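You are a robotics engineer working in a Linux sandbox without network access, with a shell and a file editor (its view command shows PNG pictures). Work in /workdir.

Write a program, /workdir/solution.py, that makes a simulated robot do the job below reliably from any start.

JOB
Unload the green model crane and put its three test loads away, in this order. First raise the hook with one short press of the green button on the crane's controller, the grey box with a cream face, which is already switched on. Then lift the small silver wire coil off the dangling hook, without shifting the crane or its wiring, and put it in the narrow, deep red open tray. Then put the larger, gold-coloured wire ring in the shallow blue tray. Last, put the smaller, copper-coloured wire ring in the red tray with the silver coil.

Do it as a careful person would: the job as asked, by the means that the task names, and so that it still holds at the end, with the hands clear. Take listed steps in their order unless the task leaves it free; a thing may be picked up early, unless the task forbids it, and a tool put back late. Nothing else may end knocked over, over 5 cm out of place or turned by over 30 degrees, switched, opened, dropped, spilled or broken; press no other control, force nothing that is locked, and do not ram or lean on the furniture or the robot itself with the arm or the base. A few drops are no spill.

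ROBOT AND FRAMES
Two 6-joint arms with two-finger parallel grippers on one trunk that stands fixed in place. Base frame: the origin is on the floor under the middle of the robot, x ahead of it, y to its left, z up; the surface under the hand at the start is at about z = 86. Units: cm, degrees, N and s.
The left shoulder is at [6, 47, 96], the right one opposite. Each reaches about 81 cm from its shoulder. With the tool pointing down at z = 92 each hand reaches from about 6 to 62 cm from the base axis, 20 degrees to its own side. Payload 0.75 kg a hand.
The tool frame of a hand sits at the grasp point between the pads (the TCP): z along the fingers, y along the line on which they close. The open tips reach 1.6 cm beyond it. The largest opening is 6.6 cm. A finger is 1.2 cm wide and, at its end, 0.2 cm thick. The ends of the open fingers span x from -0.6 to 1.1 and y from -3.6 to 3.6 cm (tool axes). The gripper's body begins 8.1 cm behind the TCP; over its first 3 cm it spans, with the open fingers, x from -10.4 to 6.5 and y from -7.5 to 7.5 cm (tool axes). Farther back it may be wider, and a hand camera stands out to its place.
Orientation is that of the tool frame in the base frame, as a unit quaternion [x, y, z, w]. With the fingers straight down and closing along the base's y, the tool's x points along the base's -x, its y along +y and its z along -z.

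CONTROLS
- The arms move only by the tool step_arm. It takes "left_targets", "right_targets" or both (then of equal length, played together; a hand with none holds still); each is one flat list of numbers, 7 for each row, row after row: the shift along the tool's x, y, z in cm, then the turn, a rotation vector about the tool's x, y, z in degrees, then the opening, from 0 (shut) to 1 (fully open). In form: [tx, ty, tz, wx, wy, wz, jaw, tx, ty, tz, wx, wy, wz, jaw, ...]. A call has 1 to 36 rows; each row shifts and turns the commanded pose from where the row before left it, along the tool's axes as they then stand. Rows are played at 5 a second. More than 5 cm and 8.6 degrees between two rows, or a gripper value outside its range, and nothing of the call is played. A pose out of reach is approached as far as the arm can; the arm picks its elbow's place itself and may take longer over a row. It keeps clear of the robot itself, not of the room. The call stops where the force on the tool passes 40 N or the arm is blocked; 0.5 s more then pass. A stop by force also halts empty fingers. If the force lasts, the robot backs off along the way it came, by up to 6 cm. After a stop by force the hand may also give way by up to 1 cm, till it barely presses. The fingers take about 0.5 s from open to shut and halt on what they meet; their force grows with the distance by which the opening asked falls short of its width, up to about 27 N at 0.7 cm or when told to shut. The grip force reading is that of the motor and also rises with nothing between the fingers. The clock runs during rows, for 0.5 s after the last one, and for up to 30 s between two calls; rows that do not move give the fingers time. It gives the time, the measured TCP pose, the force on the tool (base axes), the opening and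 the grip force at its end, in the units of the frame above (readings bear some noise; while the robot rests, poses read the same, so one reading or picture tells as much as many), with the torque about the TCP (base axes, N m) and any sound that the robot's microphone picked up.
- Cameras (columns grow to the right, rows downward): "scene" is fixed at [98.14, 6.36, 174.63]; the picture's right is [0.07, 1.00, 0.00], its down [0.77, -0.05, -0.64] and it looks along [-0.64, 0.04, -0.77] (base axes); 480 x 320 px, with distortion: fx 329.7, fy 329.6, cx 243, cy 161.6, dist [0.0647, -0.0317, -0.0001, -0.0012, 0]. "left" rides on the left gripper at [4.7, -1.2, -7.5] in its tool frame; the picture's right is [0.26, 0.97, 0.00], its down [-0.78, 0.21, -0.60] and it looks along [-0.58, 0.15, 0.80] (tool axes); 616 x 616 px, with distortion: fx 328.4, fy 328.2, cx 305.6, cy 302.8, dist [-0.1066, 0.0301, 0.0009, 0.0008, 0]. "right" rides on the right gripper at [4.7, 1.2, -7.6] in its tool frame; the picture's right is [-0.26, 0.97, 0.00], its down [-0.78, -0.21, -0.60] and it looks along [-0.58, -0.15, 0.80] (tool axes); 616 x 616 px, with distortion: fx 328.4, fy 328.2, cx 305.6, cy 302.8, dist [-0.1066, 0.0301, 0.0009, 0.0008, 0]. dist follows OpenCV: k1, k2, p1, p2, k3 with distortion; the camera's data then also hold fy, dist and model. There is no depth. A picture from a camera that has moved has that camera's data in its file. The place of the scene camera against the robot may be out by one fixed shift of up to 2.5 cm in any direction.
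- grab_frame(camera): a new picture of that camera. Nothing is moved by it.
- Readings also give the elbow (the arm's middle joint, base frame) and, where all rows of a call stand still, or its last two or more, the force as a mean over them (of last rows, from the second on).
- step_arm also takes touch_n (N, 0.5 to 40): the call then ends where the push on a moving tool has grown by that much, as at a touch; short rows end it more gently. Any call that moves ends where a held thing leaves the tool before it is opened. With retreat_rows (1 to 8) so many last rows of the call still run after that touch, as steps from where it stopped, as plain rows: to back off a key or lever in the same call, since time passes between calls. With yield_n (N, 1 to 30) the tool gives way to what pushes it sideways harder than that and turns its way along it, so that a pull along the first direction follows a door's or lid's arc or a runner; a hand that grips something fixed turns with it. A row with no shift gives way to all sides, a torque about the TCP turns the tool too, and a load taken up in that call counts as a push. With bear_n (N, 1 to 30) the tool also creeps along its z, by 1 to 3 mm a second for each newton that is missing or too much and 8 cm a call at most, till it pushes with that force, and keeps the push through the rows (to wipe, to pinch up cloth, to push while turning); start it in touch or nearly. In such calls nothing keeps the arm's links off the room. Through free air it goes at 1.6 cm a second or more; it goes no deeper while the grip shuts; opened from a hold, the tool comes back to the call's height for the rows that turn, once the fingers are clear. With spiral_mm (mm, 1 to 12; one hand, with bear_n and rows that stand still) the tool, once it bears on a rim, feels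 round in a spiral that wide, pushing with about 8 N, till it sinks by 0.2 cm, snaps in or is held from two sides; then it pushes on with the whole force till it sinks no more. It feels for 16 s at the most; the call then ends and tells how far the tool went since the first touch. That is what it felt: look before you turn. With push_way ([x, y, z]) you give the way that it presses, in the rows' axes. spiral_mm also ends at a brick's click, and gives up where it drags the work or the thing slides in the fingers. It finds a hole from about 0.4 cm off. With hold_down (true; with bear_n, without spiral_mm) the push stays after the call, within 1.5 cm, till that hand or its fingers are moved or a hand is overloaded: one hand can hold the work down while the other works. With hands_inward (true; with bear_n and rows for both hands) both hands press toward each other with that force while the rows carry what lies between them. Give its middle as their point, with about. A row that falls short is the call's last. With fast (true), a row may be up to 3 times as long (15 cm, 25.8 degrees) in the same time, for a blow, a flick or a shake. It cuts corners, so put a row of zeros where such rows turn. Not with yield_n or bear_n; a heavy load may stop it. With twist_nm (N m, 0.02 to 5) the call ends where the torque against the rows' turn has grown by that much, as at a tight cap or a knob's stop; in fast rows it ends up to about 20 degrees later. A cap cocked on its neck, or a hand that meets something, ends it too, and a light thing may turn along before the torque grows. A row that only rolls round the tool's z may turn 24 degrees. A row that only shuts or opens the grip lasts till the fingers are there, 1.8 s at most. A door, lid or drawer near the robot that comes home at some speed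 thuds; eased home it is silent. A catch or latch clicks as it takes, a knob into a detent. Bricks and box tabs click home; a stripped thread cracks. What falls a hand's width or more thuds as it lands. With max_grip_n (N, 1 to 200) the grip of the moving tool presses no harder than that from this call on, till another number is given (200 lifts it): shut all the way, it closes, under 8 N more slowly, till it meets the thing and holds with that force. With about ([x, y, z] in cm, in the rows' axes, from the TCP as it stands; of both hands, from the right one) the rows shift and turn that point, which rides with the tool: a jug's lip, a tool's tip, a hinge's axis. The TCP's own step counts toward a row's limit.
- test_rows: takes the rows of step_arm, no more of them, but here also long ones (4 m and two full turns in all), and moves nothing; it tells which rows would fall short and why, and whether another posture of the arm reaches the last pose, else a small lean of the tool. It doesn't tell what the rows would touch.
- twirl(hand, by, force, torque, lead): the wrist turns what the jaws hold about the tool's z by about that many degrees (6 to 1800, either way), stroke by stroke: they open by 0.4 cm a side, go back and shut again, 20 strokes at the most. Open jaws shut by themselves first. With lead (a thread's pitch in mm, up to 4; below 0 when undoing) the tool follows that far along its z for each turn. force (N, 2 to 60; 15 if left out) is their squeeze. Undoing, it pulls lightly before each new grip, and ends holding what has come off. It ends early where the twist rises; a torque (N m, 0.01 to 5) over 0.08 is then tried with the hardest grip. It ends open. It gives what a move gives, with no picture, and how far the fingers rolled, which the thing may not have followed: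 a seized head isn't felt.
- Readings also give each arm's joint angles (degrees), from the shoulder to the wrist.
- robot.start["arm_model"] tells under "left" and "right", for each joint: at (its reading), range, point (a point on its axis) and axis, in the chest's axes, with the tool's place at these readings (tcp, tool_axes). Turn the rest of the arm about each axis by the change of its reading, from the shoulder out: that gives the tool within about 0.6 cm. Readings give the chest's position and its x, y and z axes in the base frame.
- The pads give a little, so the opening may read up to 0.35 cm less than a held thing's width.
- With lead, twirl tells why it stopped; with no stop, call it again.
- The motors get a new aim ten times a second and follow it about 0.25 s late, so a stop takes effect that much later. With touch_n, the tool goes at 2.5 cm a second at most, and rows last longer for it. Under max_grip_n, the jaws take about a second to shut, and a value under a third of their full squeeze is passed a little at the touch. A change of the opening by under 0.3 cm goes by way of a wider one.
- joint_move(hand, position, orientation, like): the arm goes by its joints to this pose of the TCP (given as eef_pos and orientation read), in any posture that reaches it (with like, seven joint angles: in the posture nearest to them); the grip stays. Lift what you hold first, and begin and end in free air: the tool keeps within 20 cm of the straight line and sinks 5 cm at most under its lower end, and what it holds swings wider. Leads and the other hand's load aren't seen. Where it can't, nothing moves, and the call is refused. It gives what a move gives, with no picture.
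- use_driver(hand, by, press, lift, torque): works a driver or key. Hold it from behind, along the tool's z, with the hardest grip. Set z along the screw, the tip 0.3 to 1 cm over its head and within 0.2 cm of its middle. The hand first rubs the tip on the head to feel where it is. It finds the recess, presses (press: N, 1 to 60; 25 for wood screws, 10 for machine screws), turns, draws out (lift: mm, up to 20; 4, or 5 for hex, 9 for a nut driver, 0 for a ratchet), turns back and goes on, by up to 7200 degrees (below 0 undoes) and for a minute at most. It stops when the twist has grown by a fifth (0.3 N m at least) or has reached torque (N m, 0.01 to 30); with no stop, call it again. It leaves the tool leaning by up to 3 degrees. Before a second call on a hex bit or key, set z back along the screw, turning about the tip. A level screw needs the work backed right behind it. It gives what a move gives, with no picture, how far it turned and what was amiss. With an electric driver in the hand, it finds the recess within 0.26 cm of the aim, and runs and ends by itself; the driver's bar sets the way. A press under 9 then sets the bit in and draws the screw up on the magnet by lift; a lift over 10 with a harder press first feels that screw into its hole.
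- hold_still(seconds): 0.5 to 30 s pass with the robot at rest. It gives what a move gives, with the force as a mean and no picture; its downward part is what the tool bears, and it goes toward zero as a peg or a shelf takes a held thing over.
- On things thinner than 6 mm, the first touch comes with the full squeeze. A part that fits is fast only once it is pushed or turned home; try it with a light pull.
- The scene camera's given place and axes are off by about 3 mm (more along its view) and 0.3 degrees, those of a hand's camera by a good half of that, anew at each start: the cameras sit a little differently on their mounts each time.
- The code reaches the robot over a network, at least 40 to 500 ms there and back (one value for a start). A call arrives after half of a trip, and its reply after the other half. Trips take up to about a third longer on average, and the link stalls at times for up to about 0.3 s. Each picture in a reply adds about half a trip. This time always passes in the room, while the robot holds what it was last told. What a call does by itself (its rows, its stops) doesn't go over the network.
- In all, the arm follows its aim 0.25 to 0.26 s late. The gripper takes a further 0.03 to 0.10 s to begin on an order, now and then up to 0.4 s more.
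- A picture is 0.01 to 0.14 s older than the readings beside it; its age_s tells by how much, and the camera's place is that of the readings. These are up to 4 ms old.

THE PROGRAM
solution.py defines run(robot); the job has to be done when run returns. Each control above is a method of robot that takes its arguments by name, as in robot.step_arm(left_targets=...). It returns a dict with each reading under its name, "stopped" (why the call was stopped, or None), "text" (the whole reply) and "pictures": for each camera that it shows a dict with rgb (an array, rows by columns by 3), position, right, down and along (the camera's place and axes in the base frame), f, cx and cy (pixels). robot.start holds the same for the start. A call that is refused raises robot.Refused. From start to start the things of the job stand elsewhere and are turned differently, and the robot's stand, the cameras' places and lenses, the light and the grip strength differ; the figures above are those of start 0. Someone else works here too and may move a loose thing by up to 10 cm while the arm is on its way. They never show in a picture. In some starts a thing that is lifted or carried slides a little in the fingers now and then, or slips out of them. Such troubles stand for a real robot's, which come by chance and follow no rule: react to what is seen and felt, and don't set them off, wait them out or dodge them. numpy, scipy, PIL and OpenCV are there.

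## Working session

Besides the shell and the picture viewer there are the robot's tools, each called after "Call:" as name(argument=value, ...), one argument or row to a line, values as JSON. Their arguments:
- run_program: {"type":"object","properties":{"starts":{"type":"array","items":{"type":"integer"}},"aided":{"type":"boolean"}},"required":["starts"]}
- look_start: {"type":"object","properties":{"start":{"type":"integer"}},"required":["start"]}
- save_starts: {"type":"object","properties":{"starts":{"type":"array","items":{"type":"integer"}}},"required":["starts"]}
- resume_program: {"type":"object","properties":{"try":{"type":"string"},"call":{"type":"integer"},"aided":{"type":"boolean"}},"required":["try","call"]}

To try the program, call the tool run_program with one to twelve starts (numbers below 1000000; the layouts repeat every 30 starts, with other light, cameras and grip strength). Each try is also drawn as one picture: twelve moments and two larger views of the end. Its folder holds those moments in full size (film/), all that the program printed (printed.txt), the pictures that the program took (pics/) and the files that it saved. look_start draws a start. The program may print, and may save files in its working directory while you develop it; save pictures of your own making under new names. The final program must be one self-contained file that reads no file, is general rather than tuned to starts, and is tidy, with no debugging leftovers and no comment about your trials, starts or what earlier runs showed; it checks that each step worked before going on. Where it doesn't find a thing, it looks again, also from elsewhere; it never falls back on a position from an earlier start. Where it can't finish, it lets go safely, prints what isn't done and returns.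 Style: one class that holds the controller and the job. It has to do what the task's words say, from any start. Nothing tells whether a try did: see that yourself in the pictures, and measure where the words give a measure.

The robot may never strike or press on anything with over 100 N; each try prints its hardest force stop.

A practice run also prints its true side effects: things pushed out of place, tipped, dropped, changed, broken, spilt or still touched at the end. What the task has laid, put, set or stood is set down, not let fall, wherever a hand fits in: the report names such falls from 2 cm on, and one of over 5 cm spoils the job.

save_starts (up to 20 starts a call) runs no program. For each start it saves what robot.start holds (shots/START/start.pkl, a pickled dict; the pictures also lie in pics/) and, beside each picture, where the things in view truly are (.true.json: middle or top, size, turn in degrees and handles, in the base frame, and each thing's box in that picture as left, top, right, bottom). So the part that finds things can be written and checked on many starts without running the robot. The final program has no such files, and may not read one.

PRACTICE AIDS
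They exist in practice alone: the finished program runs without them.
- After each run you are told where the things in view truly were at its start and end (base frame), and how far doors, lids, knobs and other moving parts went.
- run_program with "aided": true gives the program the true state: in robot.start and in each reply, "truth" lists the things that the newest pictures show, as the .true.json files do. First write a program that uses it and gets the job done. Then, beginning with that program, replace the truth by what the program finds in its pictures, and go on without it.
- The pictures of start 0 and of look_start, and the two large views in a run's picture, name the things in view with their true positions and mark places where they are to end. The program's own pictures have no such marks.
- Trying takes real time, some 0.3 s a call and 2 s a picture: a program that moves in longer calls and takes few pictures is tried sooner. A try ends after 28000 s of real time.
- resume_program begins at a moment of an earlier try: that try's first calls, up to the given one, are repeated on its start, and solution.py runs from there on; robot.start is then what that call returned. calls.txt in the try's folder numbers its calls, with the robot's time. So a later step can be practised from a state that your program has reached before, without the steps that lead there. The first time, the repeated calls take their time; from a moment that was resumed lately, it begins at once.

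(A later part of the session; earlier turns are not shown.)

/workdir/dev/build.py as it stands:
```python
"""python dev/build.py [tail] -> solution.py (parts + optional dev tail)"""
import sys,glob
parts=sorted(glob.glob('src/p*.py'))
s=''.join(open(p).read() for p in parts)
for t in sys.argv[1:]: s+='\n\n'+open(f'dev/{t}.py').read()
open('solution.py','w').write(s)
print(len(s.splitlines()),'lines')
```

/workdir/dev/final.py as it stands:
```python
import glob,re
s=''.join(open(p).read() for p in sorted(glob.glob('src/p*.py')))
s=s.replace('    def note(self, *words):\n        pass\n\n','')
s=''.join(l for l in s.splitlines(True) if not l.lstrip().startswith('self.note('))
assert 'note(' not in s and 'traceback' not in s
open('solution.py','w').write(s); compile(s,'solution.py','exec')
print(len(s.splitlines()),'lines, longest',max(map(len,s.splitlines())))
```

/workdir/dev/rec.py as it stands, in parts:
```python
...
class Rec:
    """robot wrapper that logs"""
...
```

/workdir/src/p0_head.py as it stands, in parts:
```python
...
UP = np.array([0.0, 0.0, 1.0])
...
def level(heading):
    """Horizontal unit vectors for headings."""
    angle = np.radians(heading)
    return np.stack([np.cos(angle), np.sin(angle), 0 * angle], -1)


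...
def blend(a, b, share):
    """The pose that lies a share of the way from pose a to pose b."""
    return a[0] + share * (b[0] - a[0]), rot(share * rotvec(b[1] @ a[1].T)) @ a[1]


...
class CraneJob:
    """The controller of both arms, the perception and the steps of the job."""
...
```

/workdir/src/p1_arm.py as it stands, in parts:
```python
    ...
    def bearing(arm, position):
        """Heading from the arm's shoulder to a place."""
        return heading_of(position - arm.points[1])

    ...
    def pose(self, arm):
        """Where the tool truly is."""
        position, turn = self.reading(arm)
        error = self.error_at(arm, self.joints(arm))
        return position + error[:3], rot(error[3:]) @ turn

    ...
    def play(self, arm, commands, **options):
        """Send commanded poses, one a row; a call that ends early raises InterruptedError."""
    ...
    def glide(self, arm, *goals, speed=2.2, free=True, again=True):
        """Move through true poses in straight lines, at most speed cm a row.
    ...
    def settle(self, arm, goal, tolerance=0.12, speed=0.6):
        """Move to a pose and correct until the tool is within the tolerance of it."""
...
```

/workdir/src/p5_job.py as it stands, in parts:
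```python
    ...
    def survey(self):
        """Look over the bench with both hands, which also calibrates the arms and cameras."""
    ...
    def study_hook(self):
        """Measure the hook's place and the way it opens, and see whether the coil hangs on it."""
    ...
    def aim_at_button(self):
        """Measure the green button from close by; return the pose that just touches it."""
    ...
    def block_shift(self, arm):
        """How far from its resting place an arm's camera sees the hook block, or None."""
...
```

```bash
cd /workdir; for d in runs/026*; do echo == $d; cat $d/notes.txt; done
```

```text
== runs/026_start100
1.3 0.12 b [0.2 1. ] f0 [4. 6.] end [-0.3  1.6] rise 1.19 click
1.5 0.12 b [0.  0.9] f0 [3. 6.] end [0.  2.2] rise 1.14 click, click
1.5 0.2 b [0.  0.9] f0 [4. 5.] end [ 0.3 -0.5] rise 0.61 stopped in row 4 (leclick
1.5 0 b [0.2 1. ] f0 [11.  5.] end [ 0.1 -0.6] f [13. 14.] click
1.5 0 b [0.1 0.9] f0 [4. 6.] end [ 0.1 -0.6] f [12. 17.] click
1.5 0.12 b [0.1 0.8] f0 [3. 6.] end [ 0.3 -0.6] f [11. 20.] click, click
1.5 0.2 b [0.  0.7] f0 [18.  4.] end [ 0.4 -0.1] f [4. 6.] 
1.3 0.12 b [-0.1  0.7] f0 [-10.   1.] end [ 0.2 -0.6] f [12. 16.] click
1.5 0.12 b [0.  0.8] f0 [4. 6.] end [ 0.2 -0.6] f [ 9. 16.] click
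1.5 0.2 b [-0.   0.6] f0 [-10.   2.] end [ 0.4 -0.8] f [ 7. 12.] 
1.3 0.12 b [0.1 0.9] f0 [5. 6.] end [ 0.3 -0.9] f [14. 15.] 
== runs/026_start151
1.5 0.2 b [-0.   0.7] f0 [1. 6.] end [0.1 1.4] rise 1.29 click, click
1.3 0.12 b [-0.1  0.8] f0 [3. 6.] end [0.1 1.6] rise 1.21 click, click
1.5 0.12 b [0.  0.8] f0 [2. 6.] end [-0.2  1.2] rise 1.27 click
1.5 0 b [-0.1  0.7] f0 [-10.   1.] end [ 0.2 -0.5] f [ 7. 18.] click
1.5 0 b [-0.   0.8] f0 [-2.  4.] end [ 0.1 -0.6] f [ 6. 18.] click
1.5 0.12 b [-0.1  0.8] f0 [2. 7.] end [ 0.3 -0.5] f [ 6. 17.] click
1.5 0.2 b [-0.   0.8] f0 [1. 6.] end [ 0.5 -0.5] f [ 1. 14.] click
1.3 0.12 b [-0.1  0.8] f0 [3. 5.] end [ 0.3 -0.5] f [ 6. 17.] click
1.5 0.12 b [-0.1  0.6] f0 [-14.  -0.] end [ 0.2 -0.5] f [ 1. 15.] click
1.5 0.2 b [-0.1  0.8] f0 [-2.  4.] end [ 0.5 -0.5] f [ 6. 16.] click
1.3 0.12 b [-0.1  0.9] f0 [2. 6.] end [ 0.3 -0.5] f [ 3. 16.] click
== runs/026_start153
1.5 0.2 b [-0.1  0.6] f0 [4. 6.] end [ 0.3 -0.3] rise 0.73 stopped in row 4 (leclick, click
1.3 0.12 b [-0.1  0.7] f0 [5. 7.] end [-0.   1.4] rise 1.21 click
1.5 0.12 b [0.  0.8] f0 [5. 6.] end [-0.1  1.1] rise 1.32 click
1.5 0 b [0.  0.7] f0 [23.  1.] end [-0.  -0.5] f [20.  6.] click
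1.5 0 b [0.  0.7] f0 [4. 6.] end [ 0.2 -0.6] f [ 7. 18.] click
1.5 0.12 b [0.1 0.6] f0 [5. 7.] end [ 0.4 -0.6] f [ 8. 16.] click, click
1.5 0.2 b [0.  0.6] f0 [4. 7.] end [ 0.5 -0.5] f [-1. 13.] click
1.3 0.12 b [-0.1  0.7] f0 [4. 6.] end [ 0.3 -0.6] f [ 5. 12.] click
1.5 0.12 b [-0.   0.8] f0 [14.  4.] end [ 0.2 -0.3] f [3. 7.] 
1.5 0.2 b [0.  0.6] f0 [6. 7.] end [ 0.4 -0.6] f [ 4. 16.] click
1.3 0.12 b [0.  0.7] f0 [6. 6.] end [ 0.2 -0.5] f [ 4. 12.] click
== runs/026_start90
1.5 0.2 b [0.  0.6] f0 [6. 6.] end [0.1 1.9] rise 1.24 click
1.3 0.12 b [0.  0.8] f0 [5. 6.] end [-0.1  1.9] rise 1.25 click
1.5 0.12 b [-0.   0.9] f0 [4. 6.] end [-0.1  1.8] rise 1.29 click, click
1.5 0 b [-0.1  0.7] f0 [6. 6.] end [ 0.2 -0.5] f [11. 16.] click, click
1.5 0 b [-0.   0.7] f0 [5. 6.] end [ 0.1 -0.5] f [10. 18.] click
1.5 0.12 b [-0.   0.5] f0 [-10.   2.] end [ 0.4 -0.5] f [11. 17.] click
1.5 0.2 b [0.1 0.7] f0 [4. 7.] end [ 0.4 -0.5] f [ 9. 16.] click
1.3 0.12 b [0.1 0.8] f0 [4. 7.] end [ 0.2 -0.5] f [10. 15.] click
1.5 0.12 b [0.1 0.7] f0 [5. 6.] end [ 0.3 -0.5] f [ 9. 17.] click
1.5 0.2 b [0.  0.8] f0 [14.  4.] end [ 0.4 -0.2] f [2. 6.] 
1.3 0.12 b [0.  0.7] f0 [3. 6.] end [ 0.2 -0.5] f [10. 16.] click
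```

```bash
cd /workdir; cat > dev/ex11.py <<'E'
def run(robot):
    r = Rec(robot); J = r.job = CraneJob(r); f = open('notes.txt', 'w')
    J.survey(); J.study_hook(); arm = J.left
    position, turn = J.aim_at_button()
    out = level(J.bearing(arm, position))
    S = [3, 4, 2]
    for i, n in enumerate([3, 4, 3] + S * 10):
        J.settle(arm, (position + 1.6 * UP, turn), 0.2)
        J.glide(arm, (position + 0.7 * UP, turn), speed=0.4, free=False)
        start, lean = arm.command
        F = lambda: np.array([np.dot(J.now['left_force'], out), J.now['left_force'][2]]).round(0)
        f0 = F(); b = J.pose(arm)[0] - position
        pressed = (start - b - 1.5 * UP, lean)
        released = (pressed[0] + 4.5 * UP, lean)
        msg = ''
        try: J.play(arm, [blend(arm.command, pressed, (k + 1) / n) for k in range(n)] + [pressed] * (3 if n == 2 else 2) + [released] * 4)
        except InterruptedError as e: msg = 'STOP '
        c = J.now['text'].count('click')
        J.glide(arm, (position + 5 * UP, turn))
        shift = J.block_shift(J.right) if i < 3 else None
        print(n, c, msg or '-', int(f0[0]), '' if shift is None else shift[2].round(2), file=f, flush=True)
        if shift is not None: J.things['block'][2] += shift[2]
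E
python dev/build.py rec ex11
```

```text
1503 lines
```

Call:
run_program(
  starts=[151,153,90,100],
)

```text
start 151: the program ran to its end; ended at 399 s after 191 calls; force stops 1, the hardest at 40 N; side effects: none; picture: runs/027_start151/film.png
truly, at the start (base frame, cm): hook up button middle [54.2, 15.0, 90.3], slid to -0.0 (shut 0.0, open 0.3); solder coil middle [62.3, -5.5, 91.7], turned -118.0 degrees; small red tray middle [35.0, -11.0, 87.0], turned -133.0 degrees; brass wire coil middle [42.7, -22.0, 86.2], turned -90.0 degrees; blue load tray middle [32.1, -2.8, 86.4], turned 163.0 degrees; copper wire coil middle [47.7, -12.0, 86.2], turned -90.0 degrees; blue shop towel middle [37.3, 61.3, 86.1]; crane controller plug middle [55.3, 69.0, 90.3], turned -90.0 degrees; crane controller cord middle [51.7, 50.1, 87.0]; hoist line middle [62.3, -5.5, 96.3], slid to 0.0 (shut -4.4, open 6.9); crane hook middle [62.3, -5.5, 93.7], turned to -0.0 degrees (shut -100.0, open 100.0); connector box middle [60.2, -5.9, 88.0], turned -85.0 degrees; soldering iron rest middle [67.1, 54.0, 88.3], turned -90.0 degrees; steel rule middle [62.3, -16.7, 86.0], turned -77.0 degrees; crane boom middle [67.0, -10.4, 95.2], turned to -0.0 degrees (shut 0.0, open 360.0); soldering iron middle [67.6, 54.0, 89.7], turned 180.0 degrees
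truly, at the end (base frame, cm): hook up button middle [54.3, 15.1, 90.3], slid to -0.0 (shut 0.0, open 0.3); solder coil middle [62.3, -5.5, 96.0], turned -118.0 degrees; blue load tray middle [32.1, -2.8, 86.4], turned 163.0 degrees; copper wire coil middle [47.7, -12.0, 86.2], turned -90.0 degrees; crane hook middle [62.3, -5.5, 98.0], turned to -0.0 degrees (shut -100.0, open 100.0); hoist line middle [62.3, -5.5, 100.6], slid to -4.3 (shut -4.4, open 6.9); hook down button middle [54.3, 12.1, 90.3], slid to -0.0 (shut 0.0, open 0.3); speed dial middle [57.8, 12.6, 90.7], turned to -0.0 degrees (shut -60.0, open 60.0); swing right button middle [54.3, 19.5, 90.3], slid to -0.0 (shut 0.0, open 0.3); crane controller middle [55.9, 17.3, 88.0], turned -90.0 degrees; swing left button middle [54.3, 22.5, 90.3], slid to -0.0 (shut 0.0, open 0.3); crane boom middle [67.0, -10.4, 95.2], turned to -0.0 degrees (shut 0.0, open 360.0); crane power switch middle [58.0, 22.2, 90.3], turned to 12.0 degrees (shut -12.0, open 12.0); connector box middle [60.2, -5.9, 88.0], turned -85.0 degrees; model crane middle [66.4, -12.0, 89.8], turned -90.0 degrees; dark red supply wire middle [64.9, -5.6, 88.7]
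truly, parts that move: hook up button slides from 0 (shut) to 3 (open) mm: -0 at the start, -0 to 2.6 on the way, -0 at the end; hoist line slides from -44 (shut) to 69 (open) mm: 0 at the start, -43 to 0 on the way, -43 at the end; crane hook turns from -100 (shut) to 100 (open) degrees: -0 at the start, -0 to -0 on the way, -0 at the end; crane boom turns from 0 (shut) to 360 (open) degrees: -0 at the start, -0 to -0 on the way, -0 at the end; swing left button slides from 0 (shut) to 3 (open) mm: -0 at the start, -0 to -0 on the way, -0 at the end; swing right button slides from 0 (shut) to 3 (open) mm: -0 at the start, -0 to -0 on the way, -0 at the end; crane power switch turns from -12 (shut) to 12 (open) degrees: 12 at the start, 12 to 12 on the way, 12 at the end; hook down button slides from 0 (shut) to 3 (open) mm: -0 at the start, -0 to -0 on the way, -0 at the end

start 153: the program ran to its end; ended at 398 s after 181 calls; force stops 2, the hardest at 40 N; side effects: none; picture: runs/027_start153/film.png
truly, at the start (base frame, cm): hook up button middle [49.2, 10.0, 90.3], slid to -0.0 (shut 0.0, open 0.3); solder coil middle [57.3, -10.5, 91.7], turned -118.0 degrees; small red tray middle [40.5, -2.0, 87.0], turned -164.0 degrees; brass wire coil middle [37.7, -27.0, 86.2], turned -90.0 degrees; blue load tray middle [43.8, -11.9, 86.4], turned -142.0 degrees; copper wire coil middle [42.7, -17.0, 86.2], turned -90.0 degrees; hook down button middle [49.2, 7.0, 90.3], slid to -0.0 (shut 0.0, open 0.3); swing right button middle [49.2, 14.4, 90.3], slid to -0.0 (shut 0.0, open 0.3); speed dial middle [52.7, 7.5, 90.7], turned to -0.0 degrees (shut -60.0, open 60.0); swing left button middle [49.2, 17.4, 90.3], slid to -0.0 (shut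 0.0, open 0.3); crane controller middle [50.8, 12.2, 88.0], turned -90.0 degrees; control cable middle [51.7, -2.7, 86.3]; hoist line middle [57.3, -10.5, 96.3], slid to 0.0 (shut -4.4, open 6.9); crane power switch middle [52.9, 17.1, 90.3], turned to 12.0 degrees (shut -12.0, open 12.0); crane hook middle [57.3, -10.5, 93.7], turned to -0.0 degrees (shut -100.0, open 100.0); connector box middle [55.2, -10.9, 88.0], turned -85.0 degrees
truly, at the end (base frame, cm): hook up button middle [49.3, 10.1, 90.3], slid to -0.0 (shut 0.0, open 0.3); solder coil middle [57.3, -10.5, 96.0], turned -118.0 degrees; small red tray middle [40.5, -2.0, 87.0], turned -164.0 degrees; blue load tray middle [43.8, -11.9, 86.4], turned -142.0 degrees; copper wire coil middle [42.7, -17.0, 86.2], turned -90.0 degrees; crane hook middle [57.3, -10.5, 98.0], turned to -0.0 degrees (shut -100.0, open 100.0); hoist line middle [57.3, -10.5, 100.6], slid to -4.3 (shut -4.4, open 6.9); hook down button middle [49.3, 7.1, 90.3], slid to -0.0 (shut 0.0, open 0.3); speed dial middle [52.8, 7.6, 90.7], turned to -0.0 degrees (shut -60.0, open 60.0); swing right button middle [49.3, 14.5, 90.3], slid to -0.0 (shut 0.0, open 0.3); crane controller middle [50.9, 12.3, 88.0], turned -90.0 degrees; swing left button middle [49.3, 17.5, 90.3], slid to -0.0 (shut 0.0, open 0.3); crane boom middle [62.0, -15.4, 95.2], turned to -0.0 degrees (shut 0.0, open 360.0); crane power switch middle [53.0, 17.2, 90.3], turned to 12.0 degrees (shut -12.0, open 12.0); connector box middle [55.2, -10.9, 88.0], turned -85.0 degrees; model crane middle [61.4, -17.0, 89.8], turned -90.0 degrees
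truly, parts that move: hook up button slides from 0 (shut) to 3 (open) mm: -0 at the start, -0 to 3 on the way, -0 at the end; hook down button slides from 0 (shut) to 3 (open) mm: -0 at the start, -0 to -0 on the way, -0 at the end; swing right button slides from 0 (shut) to 3 (open) mm: -0 at the start, -0 to -0 on the way, -0 at the end; speed dial turns from -60 (shut) to 60 (open) degrees: -0 at the start, -0 to -0 on the way, -0 at the end; swing left button slides from 0 (shut) to 3 (open) mm: -0 at the start, -0 to -0 on the way, -0 at the end; hoist line slides from -44 (shut) to 69 (open) mm: 0 at the start, -43 to 0 on the way, -43 at the end; crane power switch turns from -12 (shut) to 12 (open) degrees: 12 at the start, 12 to 12 on the way, 12 at the end; crane hook turns from -100 (shut) to 100 (open) degrees: -0 at the start, -0 to -0 on the way, -0 at the end

start 90: the program ran to its end; ended at 389 s after 186 calls; force stops 0; side effects: none; picture: runs/027_start90/film.png
truly, at the start (base frame, cm): hook up button middle [54.2, 10.0, 90.3], slid to -0.0 (shut 0.0, open 0.3); small red tray middle [31.1, -9.6, 87.0], turned 2.0 degrees; brass wire coil middle [42.7, -27.0, 86.2], turned -90.0 degrees; blue load tray middle [41.5, -10.3, 86.4], turned -47.0 degrees; copper wire coil middle [47.7, -17.0, 86.2], turned -90.0 degrees; blue shop towel middle [37.3, 56.3, 86.1]; crane controller plug middle [55.3, 64.0, 90.3], turned -90.0 degrees; crane controller cord middle [51.7, 45.1, 87.0]; steel rule middle [62.3, -21.7, 86.0], turned -77.0 degrees; crane boom middle [67.0, -15.4, 95.2], turned to -0.0 degrees (shut 0.0, open 360.0); soldering iron rest middle [67.1, 49.0, 88.3], turned -90.0 degrees; connector box middle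 [60.2, -10.9, 88.0], turned -85.0 degrees; soldering iron middle [67.6, 49.0, 89.7], turned 180.0 degrees; solder reel middle [73.0, 61.0, 87.4], turned -90.0 degrees; model crane middle [66.4, -17.0, 89.8], turned -90.0 degrees; big flat screwdriver middle [68.0, -34.8, 87.5], turned 63.0 degrees
truly, at the end (base frame, cm): hook up button middle [54.2, 10.0, 90.3], slid to -0.0 (shut 0.0, open 0.3); solder coil middle [62.3, -10.5, 96.0], turned -118.0 degrees; small red tray middle [31.1, -9.6, 87.0], turned 2.0 degrees; blue load tray middle [41.5, -10.3, 86.4], turned -47.0 degrees; copper wire coil middle [47.7, -17.0, 86.2], turned -90.0 degrees; crane hook middle [62.3, -10.5, 98.0], turned to -0.0 degrees (shut -100.0, open 100.0); hoist line middle [62.3, -10.5, 100.6], slid to -4.29 (shut -4.4, open 6.9); hook down button middle [54.2, 7.0, 90.3], slid to -0.0 (shut 0.0, open 0.3); speed dial middle [57.7, 7.5, 90.7], turned to -0.0 degrees (shut -60.0, open 60.0); swing right button middle [54.2, 14.4, 90.3], slid to -0.0 (shut 0.0, open 0.3); crane controller middle [55.8, 12.2, 88.0], turned -90.0 degrees; crane boom middle [67.0, -15.4, 95.2], turned to -0.0 degrees (shut 0.0, open 360.0); swing left button middle [54.2, 17.4, 90.3], slid to -0.0 (shut 0.0, open 0.3); crane power switch middle [57.9, 17.1, 90.3], turned to 12.0 degrees (shut -12.0, open 12.0); connector box middle [60.2, -10.9, 88.0], turned -85.0 degrees; model crane middle [66.4, -17.0, 89.8], turned -90.0 degrees
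truly, parts that move: hook up button slides from 0 (shut) to 3 (open) mm: -0 at the start, -0 to -0 on the way, -0 at the end; crane boom turns from 0 (shut) to 360 (open) degrees: -0 at the start, -0 to -0 on the way, -0 at the end; swing left button slides from 0 (shut) to 3 (open) mm: -0 at the start, -0 to -0 on the way, -0 at the end; swing right button slides from 0 (shut) to 3 (open) mm: -0 at the start, -0 to -0 on the way, -0 at the end; crane power switch turns from -12 (shut) to 12 (open) degrees: 12 at the start, 12 to 12 on the way, 12 at the end; hoist line slides from -44 (shut) to 69 (open) mm: 0 at the start, -42.9 to 0 on the way, -42.9 at the end; crane hook turns from -100 (shut) to 100 (open) degrees: -0 at the start, -0 to -0 on the way, -0 at the end; hook down button slides from 0 (shut) to 3 (open) mm: -0 at the start, -0 to -0 on the way, -0 at the end

start 100: the program ran to its end; ended at 429 s after 186 calls; force stops 0; side effects: none; picture: runs/027_start100/film.png
truly, at the start (base frame, cm): hook up button middle [54.2, 10.0, 90.3], slid to -0.0 (shut 0.0, open 0.3); solder coil middle [62.3, -10.5, 91.7], turned -118.0 degrees; small red tray middle [35.7, 5.0, 87.0], turned -120.0 degrees; brass wire coil middle [42.7, -27.0, 86.2], turned -90.0 degrees; blue load tray middle [31.4, -9.3, 86.4], turned -20.0 degrees; copper wire coil middle [47.7, -17.0, 86.2], turned -90.0 degrees; blue shop towel middle [37.3, 56.3, 86.1]; crane controller plug middle [55.3, 64.0, 90.3], turned -90.0 degrees; crane controller cord middle [51.7, 45.1, 87.0]; connector box middle [60.2, -10.9, 88.0], turned -85.0 degrees; steel rule middle [62.3, -21.7, 86.0], turned -77.0 degrees; crane boom middle [67.0, -15.4, 95.2],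 turned to -0.0 degrees (shut 0.0, open 360.0); soldering iron rest middle [67.1, 49.0, 88.3], turned -90.0 degrees; solder reel middle [73.0, 61.0, 87.4], turned -90.0 degrees; soldering iron middle [67.7, 49.0, 89.7], turned 180.0 degrees; model crane middle [66.4, -17.0, 89.8], turned -90.0 degrees
truly, at the end (base frame, cm): hook up button middle [54.2, 10.0, 90.3], slid to -0.0 (shut 0.0, open 0.3); solder coil middle [62.3, -10.5, 96.0], turned -118.0 degrees; small red tray middle [35.7, 5.0, 87.0], turned -120.0 degrees; blue load tray middle [31.4, -9.3, 86.4], turned -20.0 degrees; copper wire coil middle [47.7, -17.0, 86.2], turned -90.0 degrees; crane hook middle [62.3, -10.5, 98.0], turned to -0.0 degrees (shut -100.0, open 100.0); hoist line middle [62.3, -10.5, 100.6], slid to -4.3 (shut -4.4, open 6.9); hook down button middle [54.3, 7.0, 90.3], slid to -0.0 (shut 0.0, open 0.3); speed dial middle [57.8, 7.5, 90.7], turned to -0.0 degrees (shut -60.0, open 60.0); swing right button middle [54.2, 14.4, 90.3], slid to -0.0 (shut 0.0, open 0.3); crane controller middle [55.8, 12.2, 88.0], turned -90.0 degrees; swing left button middle [54.2, 17.4, 90.3], slid to -0.0 (shut 0.0, open 0.3); crane power switch middle [57.9, 17.1, 90.3], turned to 12.0 degrees (shut -12.0, open 12.0); crane boom middle [67.0, -15.4, 95.2], turned to -0.0 degrees (shut 0.0, open 360.0); connector box middle [60.2, -10.9, 88.0], turned -85.0 degrees; model crane middle [66.4, -17.0, 89.8], turned -90.0 degrees
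truly, parts that move: hook up button slides from 0 (shut) to 3 (open) mm: -0 at the start, -0 to -0 on the way, -0 at the end; crane boom turns from 0 (shut) to 360 (open) degrees: -0 at the start, -0 to -0 on the way, -0 at the end; swing left button slides from 0 (shut) to 3 (open) mm: -0 at the start, -0 to -0 on the way, -0 at the end; swing right button slides from 0 (shut) to 3 (open) mm: -0 at the start, -0 to -0 on the way, -0 at the end; crane power switch turns from -12 (shut) to 12 (open) degrees: 12 at the start, 12 to 12 on the way, 12 at the end; hoist line slides from -44 (shut) to 69 (open) mm: 0 at the start, -43 to 0 on the way, -43 at the end; crane hook turns from -100 (shut) to 100 (open) degrees: -0 at the start, -0 to -0 on the way, -0 at the end; hook down button slides from 0 (shut) to 3 (open) mm: -0 at the start, -0 to -0 on the way, -0 at the end
```

```bash
cd /workdir; cat > tmp/pr.py <<'E'
import sys,glob
for d in sorted(glob.glob(f'runs/{sys.argv[1]}_*')):
    L=[l.split() for l in open(d+'/notes.txt')]
    print(d,'rises',[(l[0],l[3],l[4]) for l in L if len(l)>4])
    for n in sorted({l[0] for l in L}): print('  ',n,' '.join(l[1]+('S' if l[2]=='STOP' else '')+('*' if int(l[3])>9 else '') for l in L if l[0]==n))
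E
python tmp/pr.py 027
```

```text
runs/027_start100 rises [('3', '-7', '1.07'), ('4', '4', '1.2'), ('3', '4', '1.11')]
   2 1* 1 2 1 1 1 1 1* 1 1
   3 1 1 1 1 1* 2 1 1 1 1 1 1
   4 1 1 1 1 1 1 1 2 1 2 1
runs/027_start151 rises [('3', '2', '1.12'), ('4', '4', '1.14'), ('3', '2', '1.06')]
   2 1 1 1 1 1S 1 1 1 1 1
   3 1 1 1 1 2 1 2 2 1 1 1 1
   4 1 1 1 1 1 1 1 1 1 1 1
runs/027_start153 rises [('3', '4', '1.15'), ('4', '12', '0.49'), ('3', '4', '1.17')]
   2 1 1 1 1 1 1 1 1 1 1
   3 1 1 1 1 0* 2 1 1S 1 1 1 1
   4 0* 1 1 1 1 2 2 2S 1 1 2
runs/027_start90 rises [('3', '-4', '1.01'), ('4', '5', '1.28'), ('3', '-1', '1.07')]
   2 1 1 1* 1 1 1 1 1* 2* 1
   3 1 1 1* 1 1 1 1 1 1* 2 1* 1
   4 1 1* 1 1 1 1* 1 1* 1 1 1
```

```bash
cd /workdir; python dev/final.py; cmp solution.py tmp/final_v1.py && echo same; cat tmp/ends.py
```

```text
1443 lines, longest 107
same
"""sheet of the program's last looks into the trays: python tmp/ends.py <prefix>"""
import sys,glob,cv2,numpy as np,os
ims=[]
for d in sorted(glob.glob(f'runs/{sys.argv[1]}_start*'),key=lambda s:int(s.split('start')[1])):
    P=sorted(glob.glob(d+'/pics/*right.png'));im=cv2.imread(P[-1]).astype(float)
    b,g,r=np.moveaxis(cv2.GaussianBlur(im,(0,0),1),2,0);m=((r-g-2*abs(g-b))/(r+12)>0.25).astype(np.uint8)
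    n,l,st,c=cv2.connectedComponentsWithStats(cv2.morphologyEx(m,cv2.MORPH_CLOSE,np.ones((9,9))));k=1+st[1:,4].argmax();x,y=c[k]
    cr=cv2.resize(cv2.getRectSubPix(im.astype(np.uint8),(190,190),(x,y)),(200,200));cv2.putText(cr,d.split('start')[1],(3,14),0,0.5,(255,0,0),2);ims.append(cr)
    print(d[5:],open(d+'/printed.txt').read().count('Done:'),end='; ')
while len(ims)%6: ims.append(ims[0]*0)
cv2.imwrite('tmp/v.png',np.vstack([np.hstack(ims[r:r+6]) for r in range(0,len(ims),6)]))
```

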